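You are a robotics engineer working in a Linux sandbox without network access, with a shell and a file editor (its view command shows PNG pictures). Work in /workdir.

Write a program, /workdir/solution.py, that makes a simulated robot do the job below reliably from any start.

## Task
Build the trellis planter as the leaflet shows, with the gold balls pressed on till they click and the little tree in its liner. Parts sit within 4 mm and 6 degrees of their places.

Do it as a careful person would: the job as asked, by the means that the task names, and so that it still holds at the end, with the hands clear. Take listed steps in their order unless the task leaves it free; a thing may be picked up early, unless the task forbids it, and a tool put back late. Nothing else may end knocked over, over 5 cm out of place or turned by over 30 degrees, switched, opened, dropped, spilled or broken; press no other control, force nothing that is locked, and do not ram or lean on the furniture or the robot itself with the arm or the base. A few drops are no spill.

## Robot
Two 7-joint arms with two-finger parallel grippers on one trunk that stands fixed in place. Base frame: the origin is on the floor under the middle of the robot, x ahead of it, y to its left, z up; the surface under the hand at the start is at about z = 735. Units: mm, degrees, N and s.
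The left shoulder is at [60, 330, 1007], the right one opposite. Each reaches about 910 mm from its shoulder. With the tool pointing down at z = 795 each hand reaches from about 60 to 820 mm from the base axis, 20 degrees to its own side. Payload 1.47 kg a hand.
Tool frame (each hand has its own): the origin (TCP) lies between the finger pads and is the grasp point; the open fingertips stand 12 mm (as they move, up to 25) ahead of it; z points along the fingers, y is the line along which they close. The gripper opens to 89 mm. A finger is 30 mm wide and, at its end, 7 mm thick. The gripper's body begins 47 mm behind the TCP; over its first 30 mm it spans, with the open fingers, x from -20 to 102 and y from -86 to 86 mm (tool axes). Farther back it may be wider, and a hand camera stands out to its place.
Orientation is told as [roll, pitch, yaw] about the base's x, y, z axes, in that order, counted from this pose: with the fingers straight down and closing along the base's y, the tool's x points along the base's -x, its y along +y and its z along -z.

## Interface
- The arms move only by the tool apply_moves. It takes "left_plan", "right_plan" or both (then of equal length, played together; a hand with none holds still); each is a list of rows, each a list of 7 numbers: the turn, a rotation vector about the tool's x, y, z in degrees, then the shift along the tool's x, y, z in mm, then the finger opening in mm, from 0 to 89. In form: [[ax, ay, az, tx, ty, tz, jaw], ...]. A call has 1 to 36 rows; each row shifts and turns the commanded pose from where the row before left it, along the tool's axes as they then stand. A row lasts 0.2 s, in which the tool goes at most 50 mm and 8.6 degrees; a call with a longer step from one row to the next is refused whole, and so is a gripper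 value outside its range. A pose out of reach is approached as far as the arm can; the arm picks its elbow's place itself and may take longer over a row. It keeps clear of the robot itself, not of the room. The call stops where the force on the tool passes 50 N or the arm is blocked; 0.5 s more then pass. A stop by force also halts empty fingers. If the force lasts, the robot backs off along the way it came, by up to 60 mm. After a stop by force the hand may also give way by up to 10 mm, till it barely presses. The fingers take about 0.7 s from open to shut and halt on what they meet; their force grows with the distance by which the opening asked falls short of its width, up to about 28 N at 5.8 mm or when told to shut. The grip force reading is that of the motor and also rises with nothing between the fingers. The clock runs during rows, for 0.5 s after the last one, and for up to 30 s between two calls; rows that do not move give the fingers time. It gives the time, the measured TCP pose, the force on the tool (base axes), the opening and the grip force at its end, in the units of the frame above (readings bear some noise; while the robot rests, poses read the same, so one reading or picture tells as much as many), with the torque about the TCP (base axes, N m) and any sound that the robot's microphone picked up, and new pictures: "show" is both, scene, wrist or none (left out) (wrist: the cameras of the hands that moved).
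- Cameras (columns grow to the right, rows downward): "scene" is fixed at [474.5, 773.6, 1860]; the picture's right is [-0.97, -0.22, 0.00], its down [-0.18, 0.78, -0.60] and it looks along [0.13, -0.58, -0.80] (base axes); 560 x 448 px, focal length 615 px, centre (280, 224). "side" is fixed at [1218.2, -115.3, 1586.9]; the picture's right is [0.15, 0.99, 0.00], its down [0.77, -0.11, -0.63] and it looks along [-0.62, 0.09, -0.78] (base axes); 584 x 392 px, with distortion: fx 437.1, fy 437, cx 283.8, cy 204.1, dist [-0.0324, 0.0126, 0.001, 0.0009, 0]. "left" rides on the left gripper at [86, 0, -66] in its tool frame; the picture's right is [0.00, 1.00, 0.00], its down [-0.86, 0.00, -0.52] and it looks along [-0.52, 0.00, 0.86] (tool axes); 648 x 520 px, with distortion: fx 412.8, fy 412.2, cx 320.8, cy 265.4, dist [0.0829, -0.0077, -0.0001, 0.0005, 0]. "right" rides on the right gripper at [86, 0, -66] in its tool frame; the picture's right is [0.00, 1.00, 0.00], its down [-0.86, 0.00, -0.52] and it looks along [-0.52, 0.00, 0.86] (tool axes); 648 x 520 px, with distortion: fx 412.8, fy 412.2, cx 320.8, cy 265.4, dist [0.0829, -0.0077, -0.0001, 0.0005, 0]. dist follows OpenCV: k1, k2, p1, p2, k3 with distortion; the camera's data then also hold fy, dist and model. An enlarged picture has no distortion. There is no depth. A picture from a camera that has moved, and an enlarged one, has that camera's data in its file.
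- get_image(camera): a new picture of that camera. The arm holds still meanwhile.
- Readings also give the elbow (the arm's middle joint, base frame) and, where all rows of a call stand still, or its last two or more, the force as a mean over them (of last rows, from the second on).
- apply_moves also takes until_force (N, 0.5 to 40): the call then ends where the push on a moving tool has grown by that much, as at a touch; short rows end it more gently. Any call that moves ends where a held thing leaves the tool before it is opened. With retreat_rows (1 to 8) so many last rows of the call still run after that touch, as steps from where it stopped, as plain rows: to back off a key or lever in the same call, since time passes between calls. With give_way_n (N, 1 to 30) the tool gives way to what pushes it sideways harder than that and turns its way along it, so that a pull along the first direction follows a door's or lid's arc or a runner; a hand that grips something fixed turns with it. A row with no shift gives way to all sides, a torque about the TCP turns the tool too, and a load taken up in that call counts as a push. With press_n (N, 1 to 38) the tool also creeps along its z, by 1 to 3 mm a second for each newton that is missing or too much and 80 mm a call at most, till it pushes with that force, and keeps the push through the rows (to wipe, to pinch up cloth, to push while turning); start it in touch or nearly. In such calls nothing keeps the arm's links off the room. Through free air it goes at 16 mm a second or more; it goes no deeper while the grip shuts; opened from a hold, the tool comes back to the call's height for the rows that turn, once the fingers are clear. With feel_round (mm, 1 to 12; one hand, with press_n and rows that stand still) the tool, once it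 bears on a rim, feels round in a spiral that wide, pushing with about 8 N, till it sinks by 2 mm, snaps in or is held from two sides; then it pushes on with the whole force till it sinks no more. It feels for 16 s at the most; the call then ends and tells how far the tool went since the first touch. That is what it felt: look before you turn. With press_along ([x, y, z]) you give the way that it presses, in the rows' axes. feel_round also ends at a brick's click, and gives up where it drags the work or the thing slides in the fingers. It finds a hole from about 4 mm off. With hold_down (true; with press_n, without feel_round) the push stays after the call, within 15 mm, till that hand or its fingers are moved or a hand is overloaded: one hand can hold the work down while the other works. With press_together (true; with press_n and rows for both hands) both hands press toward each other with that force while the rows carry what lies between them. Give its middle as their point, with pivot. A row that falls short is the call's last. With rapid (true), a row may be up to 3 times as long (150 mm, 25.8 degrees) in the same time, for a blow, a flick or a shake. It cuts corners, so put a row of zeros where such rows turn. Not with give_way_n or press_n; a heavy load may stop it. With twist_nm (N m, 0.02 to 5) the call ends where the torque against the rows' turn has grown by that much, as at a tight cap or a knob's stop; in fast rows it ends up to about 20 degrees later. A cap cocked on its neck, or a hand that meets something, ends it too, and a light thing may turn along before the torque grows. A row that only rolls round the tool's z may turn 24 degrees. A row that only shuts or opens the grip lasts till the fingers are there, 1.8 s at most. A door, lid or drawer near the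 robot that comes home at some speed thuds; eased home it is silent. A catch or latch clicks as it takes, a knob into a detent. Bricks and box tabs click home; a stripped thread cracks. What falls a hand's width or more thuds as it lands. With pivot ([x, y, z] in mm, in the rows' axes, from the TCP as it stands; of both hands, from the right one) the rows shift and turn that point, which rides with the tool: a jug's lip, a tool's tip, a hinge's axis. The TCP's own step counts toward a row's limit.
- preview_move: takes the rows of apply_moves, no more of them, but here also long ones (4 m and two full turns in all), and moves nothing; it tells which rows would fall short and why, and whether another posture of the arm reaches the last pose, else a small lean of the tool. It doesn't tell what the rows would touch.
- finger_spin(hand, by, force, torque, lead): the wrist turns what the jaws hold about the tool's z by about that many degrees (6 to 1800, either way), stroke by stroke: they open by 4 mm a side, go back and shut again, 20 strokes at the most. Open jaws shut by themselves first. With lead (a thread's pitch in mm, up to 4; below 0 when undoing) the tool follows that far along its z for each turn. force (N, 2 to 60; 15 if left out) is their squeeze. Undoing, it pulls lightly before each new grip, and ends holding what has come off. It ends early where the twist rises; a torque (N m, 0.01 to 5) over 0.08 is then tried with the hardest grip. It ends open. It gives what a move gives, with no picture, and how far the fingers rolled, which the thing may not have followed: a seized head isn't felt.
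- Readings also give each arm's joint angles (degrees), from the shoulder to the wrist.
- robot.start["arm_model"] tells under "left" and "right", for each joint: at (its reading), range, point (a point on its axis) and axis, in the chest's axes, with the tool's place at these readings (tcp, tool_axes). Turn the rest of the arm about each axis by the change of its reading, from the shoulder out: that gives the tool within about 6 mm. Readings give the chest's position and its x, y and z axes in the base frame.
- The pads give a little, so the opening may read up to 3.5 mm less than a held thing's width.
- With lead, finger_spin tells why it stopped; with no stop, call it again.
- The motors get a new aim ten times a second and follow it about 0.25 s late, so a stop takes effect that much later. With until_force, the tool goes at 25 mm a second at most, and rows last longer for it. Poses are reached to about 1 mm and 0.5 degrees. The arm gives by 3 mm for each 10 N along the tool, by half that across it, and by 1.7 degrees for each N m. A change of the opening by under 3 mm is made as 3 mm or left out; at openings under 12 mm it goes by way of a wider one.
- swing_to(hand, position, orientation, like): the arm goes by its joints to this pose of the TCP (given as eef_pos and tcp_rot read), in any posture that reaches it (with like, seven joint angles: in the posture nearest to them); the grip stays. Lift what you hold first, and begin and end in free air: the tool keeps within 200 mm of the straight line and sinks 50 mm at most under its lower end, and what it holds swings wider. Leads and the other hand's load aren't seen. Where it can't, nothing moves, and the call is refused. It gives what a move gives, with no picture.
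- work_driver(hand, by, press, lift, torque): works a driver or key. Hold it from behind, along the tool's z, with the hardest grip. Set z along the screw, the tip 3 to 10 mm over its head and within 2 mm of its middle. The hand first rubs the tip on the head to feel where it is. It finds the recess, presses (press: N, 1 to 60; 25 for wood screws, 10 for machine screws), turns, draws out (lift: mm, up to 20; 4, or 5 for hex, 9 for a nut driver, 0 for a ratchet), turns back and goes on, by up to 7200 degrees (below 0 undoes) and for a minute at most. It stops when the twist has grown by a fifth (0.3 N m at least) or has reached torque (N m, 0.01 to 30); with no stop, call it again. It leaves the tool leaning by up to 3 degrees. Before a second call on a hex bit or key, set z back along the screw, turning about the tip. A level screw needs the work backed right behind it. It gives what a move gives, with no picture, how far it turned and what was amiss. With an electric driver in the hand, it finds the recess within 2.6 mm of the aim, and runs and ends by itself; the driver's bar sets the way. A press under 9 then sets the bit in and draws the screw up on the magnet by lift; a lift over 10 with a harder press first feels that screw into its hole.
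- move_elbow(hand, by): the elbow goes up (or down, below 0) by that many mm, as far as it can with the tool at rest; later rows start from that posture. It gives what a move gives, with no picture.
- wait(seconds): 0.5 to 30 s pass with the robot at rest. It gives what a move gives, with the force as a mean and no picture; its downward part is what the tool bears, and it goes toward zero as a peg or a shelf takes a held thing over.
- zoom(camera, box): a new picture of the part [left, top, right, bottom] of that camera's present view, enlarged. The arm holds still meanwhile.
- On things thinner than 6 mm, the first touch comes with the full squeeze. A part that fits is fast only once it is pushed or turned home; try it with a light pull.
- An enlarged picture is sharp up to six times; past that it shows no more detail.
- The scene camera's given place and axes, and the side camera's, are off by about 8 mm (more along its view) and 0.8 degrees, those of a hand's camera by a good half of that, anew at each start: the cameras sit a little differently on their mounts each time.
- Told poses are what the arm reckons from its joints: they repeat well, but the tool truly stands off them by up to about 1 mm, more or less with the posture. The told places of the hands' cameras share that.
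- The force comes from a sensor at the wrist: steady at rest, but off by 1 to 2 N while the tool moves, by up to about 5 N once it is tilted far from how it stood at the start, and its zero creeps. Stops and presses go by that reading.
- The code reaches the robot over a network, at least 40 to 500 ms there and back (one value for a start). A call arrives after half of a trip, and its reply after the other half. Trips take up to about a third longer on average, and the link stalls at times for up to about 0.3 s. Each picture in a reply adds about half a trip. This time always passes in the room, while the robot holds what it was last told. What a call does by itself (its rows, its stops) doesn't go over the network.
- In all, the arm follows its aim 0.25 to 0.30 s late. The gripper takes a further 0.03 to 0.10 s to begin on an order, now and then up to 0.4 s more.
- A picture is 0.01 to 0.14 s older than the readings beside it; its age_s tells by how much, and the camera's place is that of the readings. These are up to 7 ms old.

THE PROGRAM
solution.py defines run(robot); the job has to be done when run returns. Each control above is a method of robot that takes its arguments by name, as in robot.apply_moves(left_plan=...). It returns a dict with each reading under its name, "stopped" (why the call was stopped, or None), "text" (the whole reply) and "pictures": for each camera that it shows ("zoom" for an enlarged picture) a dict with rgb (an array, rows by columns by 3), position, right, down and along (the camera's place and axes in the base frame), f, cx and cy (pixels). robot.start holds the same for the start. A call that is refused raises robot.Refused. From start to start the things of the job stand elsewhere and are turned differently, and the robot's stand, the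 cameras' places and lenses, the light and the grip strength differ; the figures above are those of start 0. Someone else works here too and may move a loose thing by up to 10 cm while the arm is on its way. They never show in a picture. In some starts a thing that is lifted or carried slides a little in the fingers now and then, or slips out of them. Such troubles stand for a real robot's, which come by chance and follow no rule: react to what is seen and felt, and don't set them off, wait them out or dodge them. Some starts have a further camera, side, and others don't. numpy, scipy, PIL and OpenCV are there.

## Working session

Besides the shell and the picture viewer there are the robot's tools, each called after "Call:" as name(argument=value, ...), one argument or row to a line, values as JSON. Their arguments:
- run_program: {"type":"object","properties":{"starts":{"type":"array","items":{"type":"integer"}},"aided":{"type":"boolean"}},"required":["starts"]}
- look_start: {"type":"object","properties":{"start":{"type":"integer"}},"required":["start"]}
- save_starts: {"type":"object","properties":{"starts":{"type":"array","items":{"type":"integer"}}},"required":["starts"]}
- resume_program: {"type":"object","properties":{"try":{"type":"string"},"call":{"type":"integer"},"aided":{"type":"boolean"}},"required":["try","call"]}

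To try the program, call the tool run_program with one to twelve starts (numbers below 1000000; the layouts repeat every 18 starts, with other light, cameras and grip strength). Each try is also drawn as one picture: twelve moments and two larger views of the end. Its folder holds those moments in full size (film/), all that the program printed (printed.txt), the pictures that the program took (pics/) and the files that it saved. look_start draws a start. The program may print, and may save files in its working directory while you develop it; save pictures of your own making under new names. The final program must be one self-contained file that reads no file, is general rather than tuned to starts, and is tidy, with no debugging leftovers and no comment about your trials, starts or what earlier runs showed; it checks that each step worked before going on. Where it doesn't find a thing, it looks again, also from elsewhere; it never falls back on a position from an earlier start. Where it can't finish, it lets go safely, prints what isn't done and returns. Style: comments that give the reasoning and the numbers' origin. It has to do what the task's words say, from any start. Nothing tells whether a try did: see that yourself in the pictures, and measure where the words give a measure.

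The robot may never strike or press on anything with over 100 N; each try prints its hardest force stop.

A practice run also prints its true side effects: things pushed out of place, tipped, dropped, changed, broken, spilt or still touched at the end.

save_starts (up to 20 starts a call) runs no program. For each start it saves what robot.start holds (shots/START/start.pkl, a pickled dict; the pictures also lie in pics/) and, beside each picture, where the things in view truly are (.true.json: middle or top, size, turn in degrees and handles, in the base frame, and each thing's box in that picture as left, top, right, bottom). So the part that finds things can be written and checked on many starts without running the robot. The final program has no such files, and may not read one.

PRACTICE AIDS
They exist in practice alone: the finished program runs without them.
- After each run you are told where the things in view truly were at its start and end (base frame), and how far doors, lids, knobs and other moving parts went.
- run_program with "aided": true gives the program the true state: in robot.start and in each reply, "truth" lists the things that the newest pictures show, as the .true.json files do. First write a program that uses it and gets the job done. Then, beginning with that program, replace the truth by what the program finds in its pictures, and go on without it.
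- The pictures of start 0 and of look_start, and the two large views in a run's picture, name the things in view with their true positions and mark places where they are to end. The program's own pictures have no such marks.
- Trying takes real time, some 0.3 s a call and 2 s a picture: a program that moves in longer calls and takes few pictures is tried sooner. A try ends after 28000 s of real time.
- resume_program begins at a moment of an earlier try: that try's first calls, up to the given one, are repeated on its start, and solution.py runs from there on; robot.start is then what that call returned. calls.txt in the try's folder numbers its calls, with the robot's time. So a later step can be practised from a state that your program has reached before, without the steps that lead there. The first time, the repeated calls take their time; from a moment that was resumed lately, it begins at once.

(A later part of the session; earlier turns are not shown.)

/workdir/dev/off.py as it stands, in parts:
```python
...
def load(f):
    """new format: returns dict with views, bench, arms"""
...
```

```bash
sed "s/[][',]//g; s/  */ /g; s/ [0-9.]*n0//; s/spot[0-9. -]*/spot /g" /tmp/bash_jobs.1000/36d7aac5bca2/stdout | cut -c1-120
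```

```text
-2.0000e-01 -2.0000e-01 1.0069e+03 1.0000e-01 3.0000e-01 1.0073e+03
18 ri r 19/19 cpu 31
19 ri l 14/14 li>spot r 19/19 11.5 cpu 30
20 ri r 17/17 cpu 40
21 ri r 19/19 tr*>spot r 32/59 13.4 d12 cpu 38
22 ri r 19/19 ba*>spot l 19/58 18.8 d6 li>spot r 29/29 12.3 cpu 33
23 ri l 17/17 li>spot r 19/19 12.0 cpu 35
24 pa>spot l 32/32 12.7n6 ri r 14/14 ba*>spot l 19/58 18.5 d6 cpu 39
25 ri r 17/17 cpu 32
26 TROUBLE neither hand can take a panel from where it iscpu 10
27 ri l 19/19 cpu 36
28 ri l 14/14 cpu 34
29 ri r 19/19 li>spot r 9/9 11.3 cpu 45
30 ri l 17/17 cpu 33
31 ri r 19/19 ba*>spot l 20/58 18.8 d6 li>spot r 9/9 11.3 cpu 34
32 ri l 19/19 ba*>spot l 19/58 18.6 d6 cpu 28
33 ri r 14/14 ba*>spot l 19/58 18.9 d6 cpu 36
34 ri l 19/19 li>spot r 19/19 11.5 cpu 32
35 ri l 14/14 tr*>spot r 28/59 13.2 d12 cpu 25
36 ri r 19/19 cpu 30
37 ri l 14/14 li>spot r 19/19 11.5 cpu 30
38 ri l 19/19 cpu 39
39 ri r 19/19 tr*>spot r 32/59 13.4 d12 cpu 37
40 ri r 19/19 ba*>spot l 19/58 19.0 d6 li>spot r 29/29 12.3 cpu 34
41 ri l 17/17 li>spot r 19/19 11.7 cpu 33
42 ri r 14/14 ba*>spot l 19/58 18.6 d6 cpu 38
43 ri l 19/19 cpu 33
44 ri r 19/19 ba*>spot l 19/58 18.6 d6 cpu 33
45 ri l 19/19 cpu 36
46 ri l 17/17 cpu 35
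47 ri r 19/19 li>spot r 9/9 11.3 cpu 46
48 ri l 14/14 cpu 32
49 ri r 19/19 ba*>spot l 20/58 18.9 d6 li>spot r 9/9 11.3 cpu 34
50 ri l 19/19 ba*>spot l 19/58 18.9 d6 cpu 28
51 ri r 14/14 ba*>spot l 19/58 19.1 d6 cpu 33
52 ri l 19/19 li>spot r 19/19 11.5 cpu 34
53 ri l 17/17 tr*>spot r 28/59 13.2 d12 cpu 26
```

```bash
cd /workdir/dev && python3 - <<'E'
import pickle,glob,numpy as np
S=[pickle.load(open(f,'rb')) for f in glob.glob('/workdir/shots/*/start.pkl')]
for h in('left','right'):
    c=np.array([np.array(s['arm_model'][h]['point'][0])@s['chest axes']+s['chest position'] for s in S]); print(len(S),c.min(0).round(1),c.max(0).round(1))
E
grep -h -A9 "PLAN panel left \[79" ../runs/012_start44/log.txt | grep -v NEAR | cut -c1-150; cat ../runs/01[12]_*/log.txt | grep -o "q \[[^]]*\]" | awk '{print $5}' | sort -n | awk '{a[NR]=$1} END{print a[1],a[5],a[30],a[NR-30],a[NR]}'
```

```text
20 [  59.8  329.8 1006.9] [  60.1  330.3 1007.3]
20 [  59.8 -330.2 1006.9] [  60.1 -329.7 1007.3]
PLAN panel left [797.6 220.4 745.3] tilt 1 -> [673.2 -59.9 766.8] seat slant 17/16 d17 cost 12.7 nudge 6
254 ap l 490 23  [784.3 240.9 891.7] [5.7 -15.7 -91.4] F [0.1 -0.3 -0.4] w 34.0 0.2 q [6 58 -8 45 23 73 85]  
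  PRE panel q 0.83 n 146 [-0.2  1.4  0.  -0.1 -0.  -0. ] vs [-0.8  1.4  0.4] tilt 0.9/0
259 ap l 495 3  [787.0 236.9 868.4] [5.9 -16.0 -91.5] F [-0.1 -0.4 -0.4] w 34.0 0.0 q [6 59 -7 46 24 70 84]  
260 ap l 498 12 until=6 [790.3 224.3 822.5] [5.9 -16.1 -91.5] F [0.0 -0.7 -0.6] w 34.0 0.0 q [7 63 -7 47 24 65 84]  
261 ap l 499 1  [791.3 223.9 822.8] [6.2 -16.1 -91.6] F [2.5 -0.8 -0.5] w 4.8 26.6 q [7 63 -7 47 24 65 84]  
29 38 41 160 164
```

```bash
cd /workdir && ls && wc -l src/*.py dev/hooks.py dev/drops.py && cat dev/mk.sh && cat src/10_geometry.py src/20_arm.py src/30_parts.py
```

```text
__pycache__
dev
pics
runs
shots
solution.py
src
src_v011
start0
    94 src/10_geometry.py
   188 src/20_arm.py
   304 src/30_parts.py
   347 src/40_plan.py
   346 src/50_vision.py
   219 src/60_find.py
   468 src/70_job.py
    70 dev/hooks.py
    39 dev/drops.py
  2075 total
#!/bin/bash
cd /workdir; cat src/[0-9]*.py dev/hooks.py > solution.py; python3 -m py_compile solution.py && echo built
import copy
import itertools

import cv2
import numpy as np
from scipy import ndimage, optimize
from scipy.spatial.transform import Rotation

# --------------------------------------------------------------------------
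# Poses (4 x 4 matrices, mm and degrees)
# --------------------------------------------------------------------------

UP = np.array([0.0, 0.0, 1.0])


def pose(position=(0, 0, 0), turn=(0, 0, 0)):
    """The pose with this position and this rotation vector."""
    T = np.eye(4)
    T[:3, :3] = cv2.Rodrigues(np.radians(np.array(turn, float)))[0]
    T[:3, 3] = position
    return T


def spin(angle):
    return pose(turn=(0, 0, angle))


def inverse(T):
    out = np.eye(4)
    out[:3, :3] = T[:3, :3].T
    out[:3, 3] = -T[:3, :3].T @ T[:3, 3]
    return out


def carry(T, points):
    return np.asarray(points, float) @ T[:3, :3].T + T[:3, 3]


def shifted(T, by):
    out = T.copy()
    out[:3, 3] += by
    return out


def turned(T, turn, about):
    """T turned by a rotation vector about a point, both in T's parent frame."""
    return pose(about, turn) @ shifted(T, -np.asarray(about, float))


def turn_between(A, B):
    """The rotation vector, in the parent frame, that turns A's axes into B's."""
    return Rotation.from_matrix(B[:3, :3] @ A[:3, :3].T).as_rotvec(degrees=True)


def length(v):
    return float(np.linalg.norm(v))


def unit(v):
    v = np.asarray(v, float)
    return v / np.maximum(np.linalg.norm(v, axis=-1, keepdims=True), 1e-9)


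def angle(a, b):
    return float(np.degrees(np.arccos(np.clip(unit(a) @ unit(b), -1, 1))))


def heading(v):
    return float(np.degrees(np.arctan2(v[1], v[0])))


def wrapped(a, period=360):
    return (a + period / 2) % period - period / 2


def lean_to(axis):
    """The shortest rotation vector that turns the vertical into this axis."""
    return unit([-axis[1], axis[0], 0]) * angle(UP, axis)


def levelled(T):
    """T with its z axis set upright."""
    return turned(T, -lean_to(T[:3, 2]), T[:3, 3])


FINGERS_DOWN = np.diag([-1.0, 1.0, -1.0, 1.0])   # the tool at roll, pitch, yaw 0


def tool_pose(position, yaw, tilt=0.0, roll=0.0):
    """A tool pose from the robot's angles; tilt (its pitch) turns about the closing line."""
    return (pose(position, (0, 0, yaw)) @ pose(turn=(0, tilt, 0))
            @ pose(turn=(roll, 0, 0)) @ FINGERS_DOWN)


# --------------------------------------------------------------------------
# The arms
# --------------------------------------------------------------------------

# Link lengths, worked out from the joint points of robot.start["arm_model"].
UPPER_ARM, FOREARM, WRIST_OFFSET, HAND_LENGTH = 297.7, 351.2, 76.0, 247.0
STRETCH = 641.0         # shoulder to wrist; 8 mm short of the straight arm
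WIDE_OPEN = 89.0
STILL = [0.0] * 6
CAMERA = pose((86, 0, -66), (0, -31.15, 0)) @ spin(90)   # as told, in the tool frame


class Trouble(Exception):
    """A step did not work out; the message says what was seen or felt."""


class Slipped(Trouble):
    """The hand no longer holds its part."""


def camera_at(position, yaw, tilt):
    """The tool pose that puts the hand's camera there; at a tilt of 31 it looks straight down."""
    return tool_pose(position, yaw, tilt) @ pose(-CAMERA[:3, 3])


def fingertip(opening):
    """How far the tips stand ahead of the TCP: they swing on 55 mm links from 12 to 25 mm."""
    return float(np.sqrt(55.0 ** 2 - (opening / 2 - 9.0) ** 2)) - 30.0


class Arm:
    """One arm with its hand and camera. Both arms share one dict of the newest readings."""

    def __init__(self, robot, name, readings):
        self.robot, self.name, self.readings = robot, name, readings
        self.side = 1 if name == "left" else -1
        self.shoulder = (np.array(readings["arm_model"][name]["point"][0]) @ readings["chest axes"]
                         + readings["chest position"])
        self.ready = tool_pose(self.shoulder + [500, 70 * self.side, 80], 180)
        self.rest = self.ready          # later a pose from which it watches the planter
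        self.jaw = WIDE_OPEN
        self.camera = CAMERA            # replaced by the calibration
        self.cast = np.zeros(3)         # the camera's colour cast, likewise
        self.bias = np.zeros(3)         # makes the two arms agree on where the base is
        self.heard = ""

    def reading(self, what):
        return self.readings[f"{self.name}_{what}"]

    @property
    def tool(self):
        roll, pitch, yaw = self.reading("tcp_rot")
        return tool_pose(self.reading("eef_pos") + self.bias, yaw, pitch, roll)

    @property
    def force(self):
        return np.array(self.reading("contact_force"), float)

    @property
    def width(self):
        return float(self.reading("width"))

    @property
    def rests(self):
        return length((self.tool - self.rest)[:3, 3]) < 5

    def posture(self, T):
        """With the elbow up: stretch, bend of the wrist, roll of the hand, wrist and elbow."""
        along = T[:3, 2]
        flange = T[:3, 3] - HAND_LENGTH * along
        fore = unit(flange - self.shoulder)
        for _ in range(3):
            outward = unit(fore - (fore @ along) * along)
            wrist = flange - WRIST_OFFSET * outward
            stretch = length(wrist - self.shoulder)
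            line = (wrist - self.shoulder) / stretch
            a = min((stretch ** 2 + UPPER_ARM ** 2 - FOREARM ** 2) / (2 * stretch), UPPER_ARM)
            elbow = (self.shoulder + a * line
                     + np.sqrt(UPPER_ARM ** 2 - a * a) * unit(UP - line[2] * line))
            fore = unit(wrist - elbow)
        bend = angle(fore, along) * np.sign(outward @ (line + UP))
        return stretch, bend, heading(outward @ T[:3, :3]), wrist, elbow

    def strain(self, T):
        """0 for an easy pose, rising toward the arm's limits, infinite beyond them."""
        stretch, bend, roll, _, _ = self.posture(T)
        # A straight wrist is singular, and the last joint ends at 175 degrees.
        if not 230 < stretch < STRETCH or not 20 < bend < 125 or abs(roll) > 150:
            return np.inf
        return (max(stretch - 610, 0) / 25 + max(35 - bend, 0) / 15
                + max(abs(roll) - 120, 0) / 30)

    def within_reach(self, T):
        """T, drawn toward the shoulder as far as the arm needs."""
        for _ in range(4):
            excess = self.posture(T)[0] - STRETCH
            if excess <= 0:
                break
            T = shifted(T, unit((self.shoulder - T[:3, 3]) * [1, 1, 0]) * (1.2 * excess + 1))
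        return T

    def sweep(self, A, B):
        """Poses from A to B, with the hand rolling round the way that its last joint allows."""
        ends = []
        for T in (A, B):
            lean = lean_to(-T[:3, 2])
            yaw = heading(-(pose(turn=-lean) @ T)[:3, 0])
            near = heading(T[:3, 3] - self.shoulder) + 180 + self.posture(T)[2]
            ends.append(np.r_[T[:3, 3], lean, near + wrapped(yaw - near)])
        change = ends[1] - ends[0]
        count = int(max(length(change[:3]) / 30, length(change[3:]) / 7.5)) + 1
        steps = (ends[0] + change * (i + 1) / count for i in range(count))
        return [pose(s[:3], s[3:6]) @ spin(s[6]) @ FINGERS_DOWN for s in steps]

    def follow(self, path, step=45.0, settle=2, **options):
        """Go through these poses, at most step mm a row. Tells why it stopped, or None.

        The rows count from the measured pose, so each move also mends what the last one missed.
        """
        rows, start = [], self.tool
        for goal in path:
            turn, shift = turn_between(start, goal), goal[:3, 3] - start[:3, 3]
            count = int(max(length(shift) / step, length(turn) / 8.4)) + 1
            for _ in range(count):
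                axes = start[:3, :3]
                rows.append([*(turn @ axes / count).tolist(), *(shift @ axes / count).tolist()])
                start = shifted(turned(start, turn / count, start[:3, 3]), shift / count)
        rows += [STILL] * settle
        for first in range(0, len(rows), 36):      # a call takes 36 rows
            stopped = self.play(rows[first:first + 36], **options)
            if stopped:
                return stopped
        return None

    def play(self, rows, **options):
        plan = {f"{self.name}_plan": [[*row, self.jaw] for row in rows]}
        reply = self.robot.apply_moves(**plan, **options)
        self.readings.update(reply)
        self.heard += reply.get("heard") or ""
        if "left the tool" in (reply["stopped"] or ""):
            raise Slipped("the part slipped out of the fingers")
        return reply["stopped"]

    def go(self, T, **options):
        return self.follow([T], **options)

    def travel(self, path, **options):
        """Follow a path that should be free, and check that the tool got to its end."""
        stopped = self.follow(path, **options)
        if not stopped and 2.5 < length((path[-1] - self.tool)[:3, 3]) < 25:
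            stopped = self.go(path[-1], step=5, until_force=5)
        if stopped or length((path[-1] - self.tool)[:3, 3]) > 4:
            raise Trouble(f"the {self.name} arm did not arrive: {stopped or 'it fell short'}")

    def set_jaw(self, opening):
        self.jaw = float(opening)
        self.play([STILL])

    @property
    def wound_up(self):
        """Whether the shoulder has flipped over, as it may when the elbow passes straight above it.

        The elbow is then just where it would be otherwise, but the first joint is near its end.
        """
        joints = self.reading("joint angles")
        return abs(joints[0]) > 100 or abs(joints[2]) > 100

    def get_ready(self):
        """Swing to the ready pose, with the elbow up and all joints in mid range."""
        if self.tool[2, 3] < self.ready[2, 3] - 20:     # a swing may sag by 50 mm
            self.go(self.within_reach(shifted(self.tool, UP * (self.ready - self.tool)[2, 3])))
        self.readings.update(self.robot.swing_to(
            hand=self.name, position=(self.ready[:3, 3] - self.bias).tolist(),
            orientation=[0, 0, 180], like=[0, 10, 0, 90, 0, 80, 0]))

    def look(self, around=None):
        """A picture from this hand, once it has come to rest; enlarged round some points if given."""
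        self.readings.update(self.robot.wait(seconds=0.5))
        if around is None:
            return View(self.robot.get_image(camera=self.name)["pictures"][self.name], self)
        whole = View(self.robot.start["pictures"][self.name], self)
        pixels = np.clip(whole.project(around), 0, whole.size)
        half = whole.size / 2 * np.clip((np.ptp(pixels, axis=0) / whole.size).max(), 0.25, 1)
        middle = np.clip((pixels.min(0) + pixels.max(0)) / 2, half, whole.size - half)
        corners = [round(c) for c in (*(middle - half), *(middle + half))]
        return View(self.robot.zoom(camera=self.name, box=corners)["pictures"]["zoom"], self)


# --------------------------------------------------------------------------
# The kit. Sizes were measured in close-ups from the calibrated hand cameras.
# A part's frame has its origin in the middle of its foot and z along its axis;
# the base's lies in the middle of its top.
# --------------------------------------------------------------------------

CORNER = 58.0                       # sockets, pins and rim holes, from the middle
CORNERS = [(CORNER * a, CORNER * b) for a in (1, -1) for b in (1, -1)]
BASE_HALF, BASE_THICK, SOCKET_HALF = 74.0, 22.0, 7.3
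POST_HALF, TENON, POST_TOP, PIN_TOP = 10.5, 16.0, 116.0, 136.0
PANEL_HALF, PANEL_FACE, PANEL_TOP = 51.0, 2.3, 98.0
RIM_HALF, RIM_INNER, RIM_THICK = 72.0, 49.0, 9.0
BALL_RADIUS, BALL_MIDDLE, NECK_RADIUS = 12.0, 21.0, 7.7
LINER_RADIUS, LINER_FOOT, LINER_FLOOR, LINER_TOP = 44.3, 41.8, 4.5, 120.0
POT_RADIUS, POT_TOP, TRUNK_RADIUS, CROWN_RADIUS, CROWN_MIDDLE = 38.8, 95.5, 6.0, 28.0, 190.0
BOARD_HALF, BOARD_THICK, RACK_TOP = (175.0, 360.0), 10.0, 16.0      # the board that the kit is laid out on
WALL_TOP = POST_TOP - TENON         # where the rim lies, above the base


def box(middle, half):
    return "box", np.array(middle, float), np.array(half, float)


def drum(radius, low, high):
    return "drum", np.array([0, 0, (low + high) / 2]), np.array([radius, (high - low) / 2])


def globe(radius, height):
    return "globe", np.array([0, 0, height], float), np.array([radius], float)


RIM_BAR, BAR_HALF = (RIM_HALF + RIM_INNER) / 2, (RIM_HALF - RIM_INNER) / 2
SOLIDS = {
    "base": [box((0, 0, -BASE_THICK / 2), (BASE_HALF, BASE_HALF, BASE_THICK / 2))],
    "post": [box((0, 0, TENON + WALL_TOP / 2), (POST_HALF, POST_HALF, WALL_TOP / 2)),
             drum(3.5, 0, PIN_TOP)],
    "panel": [box((0, 0, PANEL_TOP / 2), (PANEL_HALF, PANEL_FACE, PANEL_TOP / 2))],
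    "rim": [box((x * RIM_BAR, y * RIM_BAR, RIM_THICK / 2),
                (BAR_HALF if x else RIM_HALF, BAR_HALF if y else RIM_HALF, RIM_THICK / 2))
            for x, y in ((1, 0), (-1, 0), (0, 1), (0, -1))],
    "ball": [globe(BALL_RADIUS, BALL_MIDDLE), drum(NECK_RADIUS, 0, 12)],
    "liner": [drum(LINER_RADIUS, 0, LINER_TOP)],
    "tree": [drum(POT_RADIUS, 0, POT_TOP + 6), drum(TRUNK_RADIUS, 0, CROWN_MIDDLE),
             globe(CROWN_RADIUS, CROWN_MIDDLE)],
    "board": [box((0, 0, -BOARD_THICK / 2), (*BOARD_HALF, BOARD_THICK / 2))],
    "pegs": [box((-140, y, 4), (4, 4, 4)) for y in (162, 217, 272, 327)],   # in the board's frame
    "post rack": [box((0, 0, RACK_TOP / 2), (17, 27, RACK_TOP / 2))],
    "panel rack": [box((0, 0, RACK_TOP / 2), (60, 9.5, RACK_TOP / 2))],
    "rim rack": [box((0, y, -7), (76, 5, 7)) for y in (-36, 36)],
}
EXTENT = {kind: max(length(middle) + length(half) for _, middle, half in solids)
          for kind, solids in SOLIDS.items()}

# Where each kind goes, in the base's frame, in the leaflet's order.
SEATS = {
    "post": [pose((x, y, -TENON)) for x, y in CORNERS],
    "panel": [spin(a) @ pose((0, CORNER, 0)) for a in (0, 90, 180, 270)],
    "rim": [pose((0, 0, WALL_TOP))],
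    "ball": [pose((x, y, WALL_TOP + RIM_THICK)) for x, y in CORNERS],
    "liner": [pose()],
    "tree": [pose((0, 0, LINER_FLOOR))],
}
# Turns about its axis that leave a part the same (round ones: the steps that are tried).
SAME_AFTER = {"post": 90, "panel": 180, "rim": 90, "ball": 30, "liner": 45, "tree": 30}
# Height above its seat at which a part first meets the planter.
ENTRY = {"post": TENON, "panel": WALL_TOP, "rim": PIN_TOP - POST_TOP,
         "ball": PIN_TOP - POST_TOP - RIM_THICK, "liner": WALL_TOP + RIM_THICK,
         "tree": LINER_TOP - LINER_FLOOR}


def lying(tilt, middle, height):
    return pose((0, 0, height), (tilt, 0, 0)) @ pose((0, 0, -middle))


LYING = {"post": lying(90, TENON + WALL_TOP / 2, POST_HALF), "ball": lying(79, BALL_MIDDLE, BALL_RADIUS),
         "liner": lying(89, 60, LINER_RADIUS - 1), "tree": lying(89, 80, POT_RADIUS)}


def middle_of(kind, T):
    """The middle of a part's main body."""
    return carry(T, SOLIDS[kind][0][1] * UP)


def tumbled(kind, T, by):
    """T with the part turned over its own y axis, about its middle."""
    return T @ turned(np.eye(4), (0, by, 0), middle_of(kind, np.eye(4)))


class Thing:
    def __init__(self, kind, T):
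        self.kind, self.pose = kind, T
        self.seat = None        # its pose in the base's frame, once it is built in
        self.clicked = False    # for a ball: whether it has been pressed home

    @property
    def position(self):
        return self.pose[:3, 3]

    @property
    def tilt(self):
        return angle(self.pose[:3, 2], UP)

    @property
    def fallen(self):
        return self.tilt > 30

    def distance(self, points):
        """From each point to the thing's surface, negative inside."""
        local = carry(inverse(self.pose), points)
        nearest = np.inf
        for shape, middle, half in SOLIDS[self.kind]:
            q = local - middle
            if shape == "drum":
                q = np.stack([np.hypot(q[..., 0], q[..., 1]), q[..., 2]], -1)
            elif shape == "globe":
                q = np.linalg.norm(q, axis=-1, keepdims=True)
            q = np.abs(q) - half
            nearest = np.minimum(nearest, np.linalg.norm(np.maximum(q, 0), axis=-1)
                                 + np.minimum(q.max(-1), 0))
        return nearest


def beads(a, b, radius, count):
    """A string of spheres (x, y, z, radius) from a to b."""
    return np.c_[np.linspace(a, b, count), np.full(count, float(radius))]


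def posed(poses, spheres):
    """The spheres carried to each of the poses."""
    return np.array([np.c_[carry(T, spheres[:, :3]), spheres[:, 3]] for T in poses])


def part_spheres(kind):
    """Spheres that cover a carried part."""
    if kind == "post":
        return beads((0, 0, 10), (0, 0, 122), 14, 8)
    if kind == "panel":
        return np.vstack([beads((-47, 0, z), (47, 0, z), 6, 10) for z in np.linspace(4, 94, 5)])
    if kind == "rim":
        return np.vstack([beads(*carry(spin(a), [(-66, y, 4.5), (66, y, 4.5)]), 7, 12)
                          for a in (0, 90, 180, 270) for y in (55, 66)])
    if kind == "ball":
        return np.array([[0, 0, BALL_MIDDLE, BALL_RADIUS], [0, 0, 7, 9]])
    radius, top = (LINER_RADIUS, LINER_TOP) if kind == "liner" else (POT_RADIUS, POT_TOP)
    wall = [beads(*carry(spin(a), [(radius - 9, 0, 9), (radius - 9, 0, top - 9)]), 11, 4)
            for a in range(0, 360, 30)]
    crown = [[0, 0, CROWN_MIDDLE, CROWN_RADIUS]] if kind == "tree" else []
    return np.vstack(wall + [[0, 0, 26, 28]] + crown)


def hand_spheres(opening):
    """Spheres that cover the fingers, and those that cover the rest of the hand.

    The sizes are the told ones, filled in from pictures that one hand took of the other.
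    """
    tip, y = fingertip(opening), opening / 2
    finger = np.vstack(
        [beads((-12, y + 3.5, tip - z), (12, y + 3.5, tip - z), 3.6, 6) for z in (3.3, 9, 18, 30)]
        + [beads((-5, y + 8, tip - z), (5, y + 8, tip - z), 7, 2) for z in (17, 28)])
    link = beads((0, y + 12, tip - 43), (0, 0.73 * y + 42, tip - 68 - 0.27 * y), 13, 4)
    rest = np.vstack([link, beads((0, 14, -72), (0, 30, -72), 29, 2), [[0, 20, -115, 38]]])
    middle = np.vstack([[[88, 0, -82, 21], [58, 0, -105, 14], [-38, 0, -98, 28]],   # camera, block
                        beads((0, 0, -155), (0, 0, -250), 44, 3)])
    mirror = np.array([1, -1, 1, 1])
    return np.vstack([finger, finger * mirror]), np.vstack([rest, rest * mirror, middle])


# --------------------------------------------------------------------------
# Ways to hold the parts. They are as deep as the surroundings allow, to outlast a slide.
# The tool may tilt about its closing line: the pads still lie flat on the part, and the
# arm reaches some 4 mm farther for each degree.
# --------------------------------------------------------------------------

# The jaws' opening while holding, before taking and after letting go.
JAWS = {"post": (21, 33, 30), "panel": (4.6, 25, 14), "rim": (23, 33, 32), "ball": (24, 38, 33),
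        "liner": (6, 20, 12), "trunk": (12, 36, 30), "crown": (52, WIDE_OPEN, WIDE_OPEN)}
ALL_ROUND, QUARTERS, HALVES = range(0, 360, 15), range(0, 360, 90), (0, 180)


class Grip:
    """The tool's pose in the part's frame. point lies between the pads, depth mm behind the tips."""

    def __init__(self, jaws, point, yaw, tilt, depth, aside=0.0, frame=np.eye(4)):
        self.width, self.opening, self.release = JAWS[jaws]
        self.pose = frame @ tool_pose(point, yaw, tilt) @ pose((aside, 0, depth - fingertip(self.width)))
        self.point, self.depth = carry(frame, point), depth
        self.nudge = np.eye(4)      # how the part is moved, in its own frame, as it is taken
        self.cost = (36 - depth + abs(aside)) / 2.5

    def nudged(self, nudge, opening):
        other = copy.copy(self)
        other.nudge, other.opening = nudge, opening
        other.cost += 1 + length(carry(nudge, self.point) - self.point) / 10
        return other


def tilts(most, least=0, step=10):
    return [t for t in np.arange(-most, most + 1, step) if abs(t) >= least]


def depth_for(below, slant, aside=0.0):
    """The grip depth at which a slanted fingertip's lower corner is this far below the grip point."""
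    slant = np.radians(abs(slant))
    return (below - (15 - abs(aside)) * np.sin(slant)) / np.cos(slant)


def post_grips(post):
    if not post.fallen:
        return [Grip("post", (0, 0, POST_TOP - 24), yaw, tilt, 17)
                for yaw in QUARTERS for tilt in tilts(40)]
    # A fallen part is held slantwise, so that the hand is above it both now and once it stands.
    grips = [Grip("post", (0, 0, POST_TOP - down), yaw, tilt, depth)
             for down in (24, 50, 76) for yaw in QUARTERS for tilt in tilts(120, 20)
             for depth in (17, depth_for(POST_HALF - 3, 90 - abs(tilt))) if depth > -3]
    hand, itself = hand_spheres(JAWS["post"][0])[1], Thing("post", np.eye(4))
    return [grip for grip in grips
            if (itself.distance(carry(grip.pose, hand[:, :3])) > hand[:, 3] + 3).all()]


def panel_grips(panel):
    if panel.fallen:
        return [pinch for grip in panel_edge_grips() for pinch in pinches(panel, grip)]
    grips = [Grip("panel", (0, 0, PANEL_TOP - 28), yaw, tilt, 17)
             for yaw in HALVES for tilt in tilts(40, step=4)]
    if panel.tilt < 8:
        # In its slot (6.2 wide, 16 deep) a panel rocks by 5.5 degrees: 30 mm more reach.
        for grip, rock in itertools.product(list(grips), (-5.5, 5.5)):
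            nudge = inverse(panel.pose) @ levelled(panel.pose) @ turned(np.eye(4), (rock, 0, 0), 8 * UP)
            grips.append(grip.nudged(nudge, max(25, 14 + 2 * abs(carry(nudge, PANEL_TOP * UP)[1]))))
    return grips


def panel_edge_grips():
    """Grips on all four edges and corners of a panel."""
    for way in range(0, 360, 45):
        frame = tumbled("panel", np.eye(4), way)
        frame[:3, 3] = (UP + frame[:3, 2].round()) * (PANEL_HALF, 0, PANEL_TOP / 2)
        for along, yaw, depth in itertools.product(
                [0] if way % 90 else (0, -15, 15, -30, 30), HALVES, (36, 22, 15, 11, 7)):
            yield Grip("panel", (along, 0, 0), yaw, 0, depth, frame=frame)


def pinches(panel, grip):
    """The grip, and steeper versions of it for a panel that lies nearly flat.

    The hand is too thick to come in level. It puts one fingertip under a raised edge instead
    and shuts; as it rises, the panel swings into line with the pads.
    """
    yield grip
    upward = np.sign((panel.pose @ grip.pose)[2, 1])
    edge = fingertip(grip.width) - grip.depth
    for steeper in (10, 20, 30, 37, 44) if grip.depth < 25 else ():
        opening = 13 + grip.depth * np.tan(np.radians(steeper))
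        tool = (grip.pose @ pose((0, 0, edge), (upward * steeper, 0, 0))
                @ pose((0, upward * (opening / 2 - 5.5), -edge)))   # 3 mm under the edge
        yield grip.nudged(tool @ inverse(grip.pose), opening)


def rim_grips(rim):
    """Across a bar, near its middle. The shallow grip is for a rim that lies flat on the board."""
    grips = []
    for bar, along, yaw, (below, most) in itertools.product(QUARTERS, (0, -12, 12), HALVES, ((15, 40), (4, 20))):
        for tilt in tilts(most, step=2.5):
            grip = Grip("rim", (along, RIM_BAR, RIM_THICK / 2), yaw, tilt, depth_for(below, tilt), frame=spin(bar))
            grip.cost += abs(along) / 12
            # Beside the strips that the rim lies on there is no room for a finger till it is slid over.
            grips += [grip] + [grip.nudged(pose(carry(spin(bar), (0, by, 0))), grip.opening)
                               for by in (7, 10, 22) if rim.tilt < 5 and below > 5]
    return grips


def ball_grips(ball):
    if not ball.fallen:     # the shallow grip is for a ball that stands beside the board
        return [Grip("ball", (0, 0, BALL_MIDDLE), yaw, tilt,
                     depth_for(below, tilt, 2 * np.sign(tilt)), 2 * np.sign(tilt))
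                for yaw in ALL_ROUND for below, most in ((18.5, 40), (9, 10)) for tilt in tilts(most)]
    # From above, clear of the neck, and near the pads' lower corner, which must clear the table.
    above = inverse(ball.pose) @ pose(middle_of("ball", ball.pose), (0, 0, heading(ball.pose[:3, 2])))
    asides = {tilt: np.sign(tilt) * np.clip(0.3 * (abs(tilt) - 17), 0, 6) for tilt in tilts(40)}
    return [Grip("ball", (0, 0, 0), yaw, tilt, depth_for(BALL_RADIUS - 2, tilt, aside), aside, above)
            for yaw in ALL_ROUND if abs(wrapped(yaw, 180)) <= 30 for tilt, aside in asides.items()]


def liner_grips(liner):
    """It is as wide as the open jaws, so it is held by its wall, which bows by 3 mm across a pad."""
    if liner.fallen:        # one corner of the pads reaches into its mouth
        return [Grip("liner", (0, LINER_RADIUS - 2, LINER_TOP - 17), yaw, tilt, 0, 15 * np.sign(tilt), spin(at))
                for at in ALL_ROUND for yaw in HALVES for tilt in tilts(50, 40, 5)]
    # The shallow grip stays above the planter's rim.
    return [Grip("liner", (0, LINER_RADIUS - 3, LINER_TOP - depth), yaw, tilt, depth, frame=spin(at))
            for at in ALL_ROUND for yaw in HALVES
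            for depth, most in ((9, 30), (4, 0)) for tilt in tilts(most)]


def tree_grips(tree):
    if tree.fallen:         # by the trunk, close to the pot's weight
        return [Grip("trunk", (0, 0, POT_TOP + 31), yaw, tilt, 12)
                for yaw in ALL_ROUND for tilt in tilts(80, 60)]
    # It hangs straight from its crown, and the hand stays clear of the planter.
    return [Grip("crown", (0, 0, CROWN_MIDDLE), yaw, tilt, 22) for yaw in ALL_ROUND for tilt in tilts(40)]


GRIPS = {"post": post_grips, "panel": panel_grips, "rim": rim_grips,
         "ball": ball_grips, "liner": liner_grips, "tree": tree_grips}
```

```bash
cd /workdir && cat src/40_plan.py
```

```text
# --------------------------------------------------------------------------
# Keeping clear of things
# --------------------------------------------------------------------------

SLIDE = 18.0        # how far a part may slide down in the fingers unnoticed
HOVER = SLIDE + 6   # a carried part is looked at this far above where it first touches


class Bench:
    """What is known to stand on the table, and how to move among it."""

    def __init__(self):
        self.things = []
        self.base = None
        self.table = 735.0      # as told; measured once the board is found
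        self.front = 0.0        # the x at which the table begins, likewise
        self.failed = []        # tool poses at which taking a part did not work

    def add(self, kind, T):
        self.things.append(Thing(kind, T))
        return self.things[-1]

    def others(self, *skip):
        return [thing for thing in self.things if thing not in skip]

    def support(self, point):
        """The height of the flat surface under a point."""
        flats = self.all("board") + self.all("base")
        return max([self.table] + [flat.position[2] for flat in flats
                                   if flat.distance([*point[:2], flat.position[2] - 1]) < 0])

    def occupied(self, kind, T, skip=None, overlap=5.5):
        """Whether the spheres of a part at this pose reach that far into the base or another part."""
        spheres = posed([T], part_spheres(kind))[0]
        return any((thing.distance(spheres[:, :3]) - spheres[:, 3]).min() < -overlap
                   for thing in self.others(skip) if thing.kind == "base" or thing.kind in SEATS)

    def doubled(self, kind, T):
        """Whether a part of this kind is known at this place already."""
        return any(length(middle_of(kind, T) - middle_of(kind, thing.pose)) < 15 for thing in self.all(kind))

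    def all(self, kind):
        return [thing for thing in self.things if thing.kind == kind]

    def loose(self, kind):
        return [thing for thing in self.all(kind) if thing.seat is None]

    def built(self):
        return [thing for thing in self.things if thing.seat is not None]

    def free_seats(self, kind):
        taken = [thing.seat[:3, 3] for thing in self.all(kind) if thing.seat is not None]
        return [seat for seat in SEATS[kind] if all(length(seat[:3, 3] - p) > 10 for p in taken)]

    def missing(self, kind):
        return (1 if kind == "base" else len(SEATS[kind])) - len(self.all(kind))

    @property
    def complete(self):
        return not any(map(self.missing, SEATS))

    def free_spots(self, thing, rest):
        """Poses for a thing that rests like this: where it is, then in roomy places on the board."""
        board, here = self.all("board")[0], middle_of(thing.kind, thing.pose)
        rest = shifted(rest, middle_of(thing.kind, rest) * [-1, -1, 0])
        spheres = posed([rest], part_spheres(thing.kind))[0]
        # The nearest strip is too close to the table's edge, and the farthest is hard to reach.
        grid = itertools.product(range(-95, 70, 30), range(-300, 301, 30))
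        points = np.vstack([[*here[:2], self.support(here)],
                            carry(board.pose, [(x, y, 0) for x, y in grid])])
        room = np.min([(other.distance(points[:, None] + spheres[:, :3]) - spheres[:, 3]).min(1)
                       for other in self.others(thing, board)], 0)
        merit = np.minimum(room, 50) - 0.1 * np.linalg.norm(points - here, axis=1)
        free = room > 12
        reach = (np.hypot(*spheres[:, :2].T) + spheres[:, 3]).max()
        level = len({self.support(point) for point in ring(here, reach, 12)}) == 1
        free[0], merit[0] = free[0] and level and thing.fallen, np.inf
        for _ in range(4):
            if free.any():
                spot = points[free][merit[free].argmax()]
                yield shifted(rest, spot)
                free &= np.linalg.norm(points - spot, axis=1) > 70

    def stopovers(self, thing):
        """Places to put a thing down and take it anew, in groups ever farther from upright."""
        kind = thing.kind
        if kind == "panel":     # held by a corner, it turns by a quarter from one slot to the next
            racks = sorted(self.all("panel rack"), key=lambda rack: length(rack.position))
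            poses = [[shifted(tumbled(kind, rack.pose, turn), UP * (PANEL_HALF - PANEL_TOP / 2) * (turn % 180 > 0))
                      for rack in racks for turn in turns] for turns in ([0], [90, 270], [180])]
            return [[Place(T, RACK_TOP, 180) for T in group if not self.occupied(kind, T, thing, 0)]
                    for group in poses]
        standing = [Place(T, 0, SAME_AFTER[kind]) for T in self.free_spots(thing, np.eye(4))
                    if kind != "post"]      # its foot is too small
        if kind not in LYING or not thing.fallen:
            return [standing]
        # It is laid down with the same side up, but pointing elsewhere.
        roll = 90 - heading(thing.pose[2, :2])
        rest = LYING[kind] @ spin(roll - wrapped(roll, 90) if kind == "post" else roll)
        spots = [self.free_spots(thing, spin(yaw) @ rest) for yaw in (0, 180, 45, 135, 225, 315)]
        return [standing, [Place(T, 0, 360) for choice in itertools.zip_longest(*spots)
                           for T in choice if T is not None]]

    def gaps(self, spheres, skip=None):
        """How far each sphere is from the nearest thing; exact up to 20 mm."""
        middles, radii = spheres[..., :3], spheres[..., 3]
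        nearest = middles[..., 2] - self.table
        for thing in self.others(skip):
            offsets = middles - thing.position
            near = np.einsum("...i,...i", offsets, offsets) < (EXTENT[thing.kind] + radii + 20) ** 2
            if near.any():
                nearest[near] = np.minimum(nearest[near], thing.distance(middles[near]))
        return nearest - radii

    def room(self, arm, poses, opening, skip=None):
        """The least gap round the hand at these poses. Fingers are known best: the rest counts 4 less."""
        fingers, hand = arm_spheres(arm, poses, opening)
        return min(self.gaps(fingers, skip).min(), self.gaps(hand, skip).min() - 4)

    def route(self, arm, goal, load=None):
        """Poses that lead to goal, rising only where something is in the way.

        load is the carried thing and its pose in the tool's frame. It is kept low, so that
        it would not fall far. An empty hand crosses at the height of the higher end.
        """
        start = arm.tool

        def gap(path):
            spheres = list(arm_spheres(arm, path, max(arm.jaw, arm.width)))
            if load:
                part = posed([T @ load[1] for T in path], part_spheres(load[0].kind))
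                spheres += [part, part - [0, 0, SLIDE, 0]]
            return self.gaps(np.concatenate(spheres, axis=1), load and load[0]).min(1)

        at_ends = gap([start, goal]) - 1

        def lack(path, least=-np.inf):
            """15 mm are wanted all along, except near the ends, where the work itself is closer."""
            away = [[length((T - end)[:2, 3]) + length(turn_between(T, end)) for end in (start, goal)]
                    for T in path]
            return np.minimum(15, (at_ends.clip(least, 8) + 0.2 * np.array(away)).min(1)) - gap(path)

        def raised(path, heights):
            return [arm.within_reach(shifted(T, UP * (z - T[2, 3]))) for T, z in zip(path, heights)]

        lowest = (min if load else max)(start[2, 3], goal[2, 3])
        if not self.complete:       # a part that was not found may stand anywhere
            lowest = max(lowest, self.table + (270 if load else 190))
        best, best_lack = None, np.inf
        straight = [start] + arm.sweep(start, goal)
        for back in (0, 80, 160):       # what is too tall to get over is passed on the near side
            bow = back * np.sin(np.linspace(0, np.pi, len(straight)))
            track = np.array([shifted(T, (-b, 0, 0)) for T, b in zip(straight, bow)])
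            heights = np.full(len(track), lowest)
            low = np.arange(len(track))
            while len(low) and heights[low[0]] < self.table + 520:
                low = low[lack(raised(track[low], heights[low]), 3) > 0]
                heights[low] += 15
            heights[[0, -1]] = np.maximum(heights[[0, -1]], [start[2, 3], goal[2, 3]])
            # Up once and down once, each a step ahead of need, since the lagging arm cuts corners.
            heights = ndimage.maximum_filter1d(np.minimum(
                np.maximum.accumulate(heights), np.maximum.accumulate(heights[::-1])[::-1]), 3)
            stations = raised(track, heights)
            stations = [start, stations[0], *stations, stations[-1], goal]
            path = [T for A, B in zip(stations, stations[1:]) for T in arm.sweep(A, B)]
            if lack(path).max() < best_lack:
                best, best_lack = path, lack(path).max()
            if best_lack < 2:
                break
        if best_lack > 8:
            raise Trouble("no clear way for the arm")
        return best


def arm_spheres(arm, poses, opening):
    """For each tool pose: the fingers' spheres, and those of hand and forearm."""
    fingers, hand = (posed(poses, spheres) for spheres in hand_spheres(opening))
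    forearms = [beads(*arm.posture(T)[3:], 55, 6) for T in poses]
    return fingers, np.concatenate([hand, forearms], axis=1)


class Place:
    """A pose for a part. It is lowered in from entry mm, and may be turned in steps of period."""

    def __init__(self, T, entry, period, is_seat=False):
        self.pose, self.entry, self.period, self.is_seat = T, entry, period, is_seat


def slant(T):
    """How far the fingers point away from straight down."""
    return angle(-T[:3, 2], UP)


class Plan:
    """Which arm takes which thing how, and to which place."""

    def __init__(self, arm, thing, grip, place):
        self.arm, self.thing, self.grip, self.place = arm, thing, grip, place
        self.held = inverse(grip.pose)      # the part in the tool's frame
        self.way_in = self.way_out = self.goal = None
        self.in_grooves = thing.kind == "panel" and place.is_seat
        first, last = slant(self.pick), slant(place.pose @ grip.pose)
        self.cost = grip.cost + (first / 35) ** 2 + (last / 35) ** 2 if first < 66 and last < 86 else np.inf

    @property
    def pick(self):
        return self.thing.pose @ self.grip.nudge @ inverse(self.held)

    @property
    def lifted(self):
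        """The tool's pose once the part hangs free."""
        part = self.thing.pose @ self.grip.nudge
        before, after = posed([self.thing.pose, part], part_spheres(self.thing.kind))[..., 2].min(1)
        return shifted(self.pick, (30 + max(before - after, 0)) * (UP if self.thing.fallen else part[:3, 2]))


class Planner:
    """Weighs the ways to move parts, for the bench as it now stands."""

    def __init__(self, bench, arms):
        self.bench, self.arms = bench, arms
        self.weighed = {}       # many plans share a tool pose

    def access(self, plan, T, opening, rise):
        """What it costs to work at T and up to rise above it, and the best way in or out.

        The way, straight up or back along the fingers, always lies in the plane of the pads.
        """
        arm, key = plan.arm, (plan.arm, plan.thing, opening, (T.round(2) + 0.0).tobytes())
        if key not in self.weighed:
            strain = max(arm.strain(T), arm.strain(shifted(T, UP * rise)))
            room, best = 0.5, None
            for way in (-T[:3, 2], unit(UP - T[2, 1] * T[:3, 1])):
                if strain < np.inf and room < 12:
                    poses = [shifted(T, UP * h) for h in np.linspace(0, rise, 2 + int(rise / 30))]
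                    poses += [shifted(T, way * d) for d in (12, 25, 45, 70)]
                    here = min(self.bench.room(arm, poses, opening, plan.thing), 12)
                    if here > room:
                        room, best = here, way
                if plan.thing.kind in ("liner", "tree") or slant(T) < 2:    # these may overhang it
                    break
            self.weighed[key] = (np.inf if best is None else strain + (12 - room) / 6), best
        return self.weighed[key]

    def choose_turn(self, plan):
        """Of the turns that the place allows, take the easiest. Returns its cost."""
        arm, place, grasp = plan.arm, plan.place, inverse(plan.held)
        # Round parts are counted from the grip, so that many plans share their tool poses.
        first = -heading((place.pose @ grasp)[:3, 1]) if place.period < 90 else 0
        least = np.inf
        for turn in range(0, 360, place.period):
            goal = turned(place.pose, UP * (first + turn), middle_of(plan.thing.kind, place.pose))
            cost, way = self.access(plan, goal @ grasp, plan.grip.release, place.entry + 10)
            if cost < least and plan.thing.fallen:      # the wrist must last through the righting
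                between = arm.sweep(plan.lifted, shifted(goal @ grasp, UP * (place.entry + HOVER)))
                cost += min(max(arm.strain(arm.within_reach(T)) for T in between[::3]), 12) / 2
            if cost < least:
                least, plan.goal, plan.way_out = cost, goal, way
        return least

    def best_plan(self, thing, place):
        """The easiest way to bring a thing to a place, or None."""
        plans = [Plan(arm, thing, grip, place) for grip in GRIPS[thing.kind](thing) for arm in self.arms]
        best, least = None, np.inf
        for plan in sorted(plans, key=lambda plan: plan.cost):
            if plan.cost < least:
                cost, plan.way_in = self.access(plan, plan.pick, plan.grip.opening, 20)
                plan.cost += cost + 3 * sum(
                    length((T - plan.pick)[:3, 3]) + length(turn_between(T, plan.pick)) < 15
                    for T in self.bench.failed)
            if plan.cost < least:
                plan.cost += plan.arm.strain(plan.lifted) / 2 + self.choose_turn(plan)
            if plan.cost < least:
                best, least = plan, plan.cost
        return best

    def seat_plans(self, thing):
        """For each free seat, the plan that builds the thing in there, or None."""
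        kind, base = thing.kind, self.bench.base
        # Fallen round parts are held by the very fingertips only, so they are first stood up.
        too_loose = kind in ("ball", "liner") and thing.fallen
        return [None if too_loose else
                self.best_plan(thing, Place(base.pose @ seat, ENTRY[kind], SAME_AFTER[kind], True))
                for seat in self.bench.free_seats(kind)]

    def stopover(self, thing, groups=3):
        """A plan that puts a thing where new grips or the other hand get it to a seat; or None."""
        for nearer, places in enumerate(self.bench.stopovers(thing)[:groups]):
            for plan in filter(None, (self.best_plan(thing, place) for place in places)):
                before, thing.pose = thing.pose, plan.goal
                leads_on = any(self.seat_plans(thing)) or self.stopover(thing, nearer)
                thing.pose = before
                if leads_on:
                    return plan
        return None

    def supposing(self, gone, added=()):
        """A planner for the bench as it would be after a change."""
        bench = copy.copy(self.bench)
        bench.things = self.bench.others(*gone) + list(added)
        return Planner(bench, self.arms)

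    def can_take(self, thing):
        return any(self.seat_plans(thing)) or self.stopover(thing)

    def making_room(self, thing):
        """A plan that puts a neighbour aside so that the thing can be taken; or None."""
        for other in sum(map(self.bench.loose, ("ball", "liner", "tree")), []):
            if other is not thing and other.distance(thing.position) < 200 and self.supposing([other]).can_take(thing):
                for plan in filter(None, (self.best_plan(other, place) for place in self.bench.stopovers(other)[0])):
                    if self.supposing([other], [Thing(other.kind, plan.goal)]).can_take(thing):
                        return plan
        return None

    def next_plan(self, kind):
        """The next move for a kind of part: to a free seat, else to a stopover, else to make room."""
        things = self.bench.loose(kind)
        now = [self.seat_plans(thing) for thing in things]
        later = [plans if all(plans) or len(things) == 1 else self.supposing(things).seat_plans(thing)
                 for thing, plans in zip(things, now)]
        # Parts are paired with seats as a whole, so that none is left with a seat it can't reach,
        # not even once its fellows are out of the way.
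        costs = [[a.cost if a else b.cost + 2 if b else 99 for a, b in zip(*rows)] for rows in zip(now, later)]
        plans = [now[i][j] for i, j in zip(*optimize.linear_sum_assignment(costs))]
        if not any(plans):
            plans = sum(now, [])
        if not any(plans):
            plans = [self.stopover(thing) for thing in things]
        if not any(plans):
            plans = [self.making_room(thing) for thing in things]
        if not any(plans):
            raise Trouble(f"neither hand can take a {kind} from where it is")
        return min(filter(None, plans), key=lambda plan: plan.cost)

    def pressing_pose(self, ball):
        """The arm, and its pose, that best sets the shut fingertips flat on top of a ball."""
        options = []
        for arm, yaw, tilt in itertools.product(self.arms, range(0, 360, 15), range(-12, 13, 4)):
            T = tool_pose(middle_of("ball", ball.pose), yaw, tilt) @ pose((0, 0, -BALL_RADIUS - fingertip(0)))
            detour = length((T - arm.tool)[:3, 3]) / 300 + length(turn_between(T, arm.tool)) / 300
            options.append((arm.strain(shifted(T, 12 * UP)) + (tilt / 6) ** 2 + detour, arm, T))
        cost, arm, T = min(options, key=lambda option: option[0])
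        if cost == np.inf:
            raise Trouble("neither hand reaches the top of a ball")
        return arm, T
```

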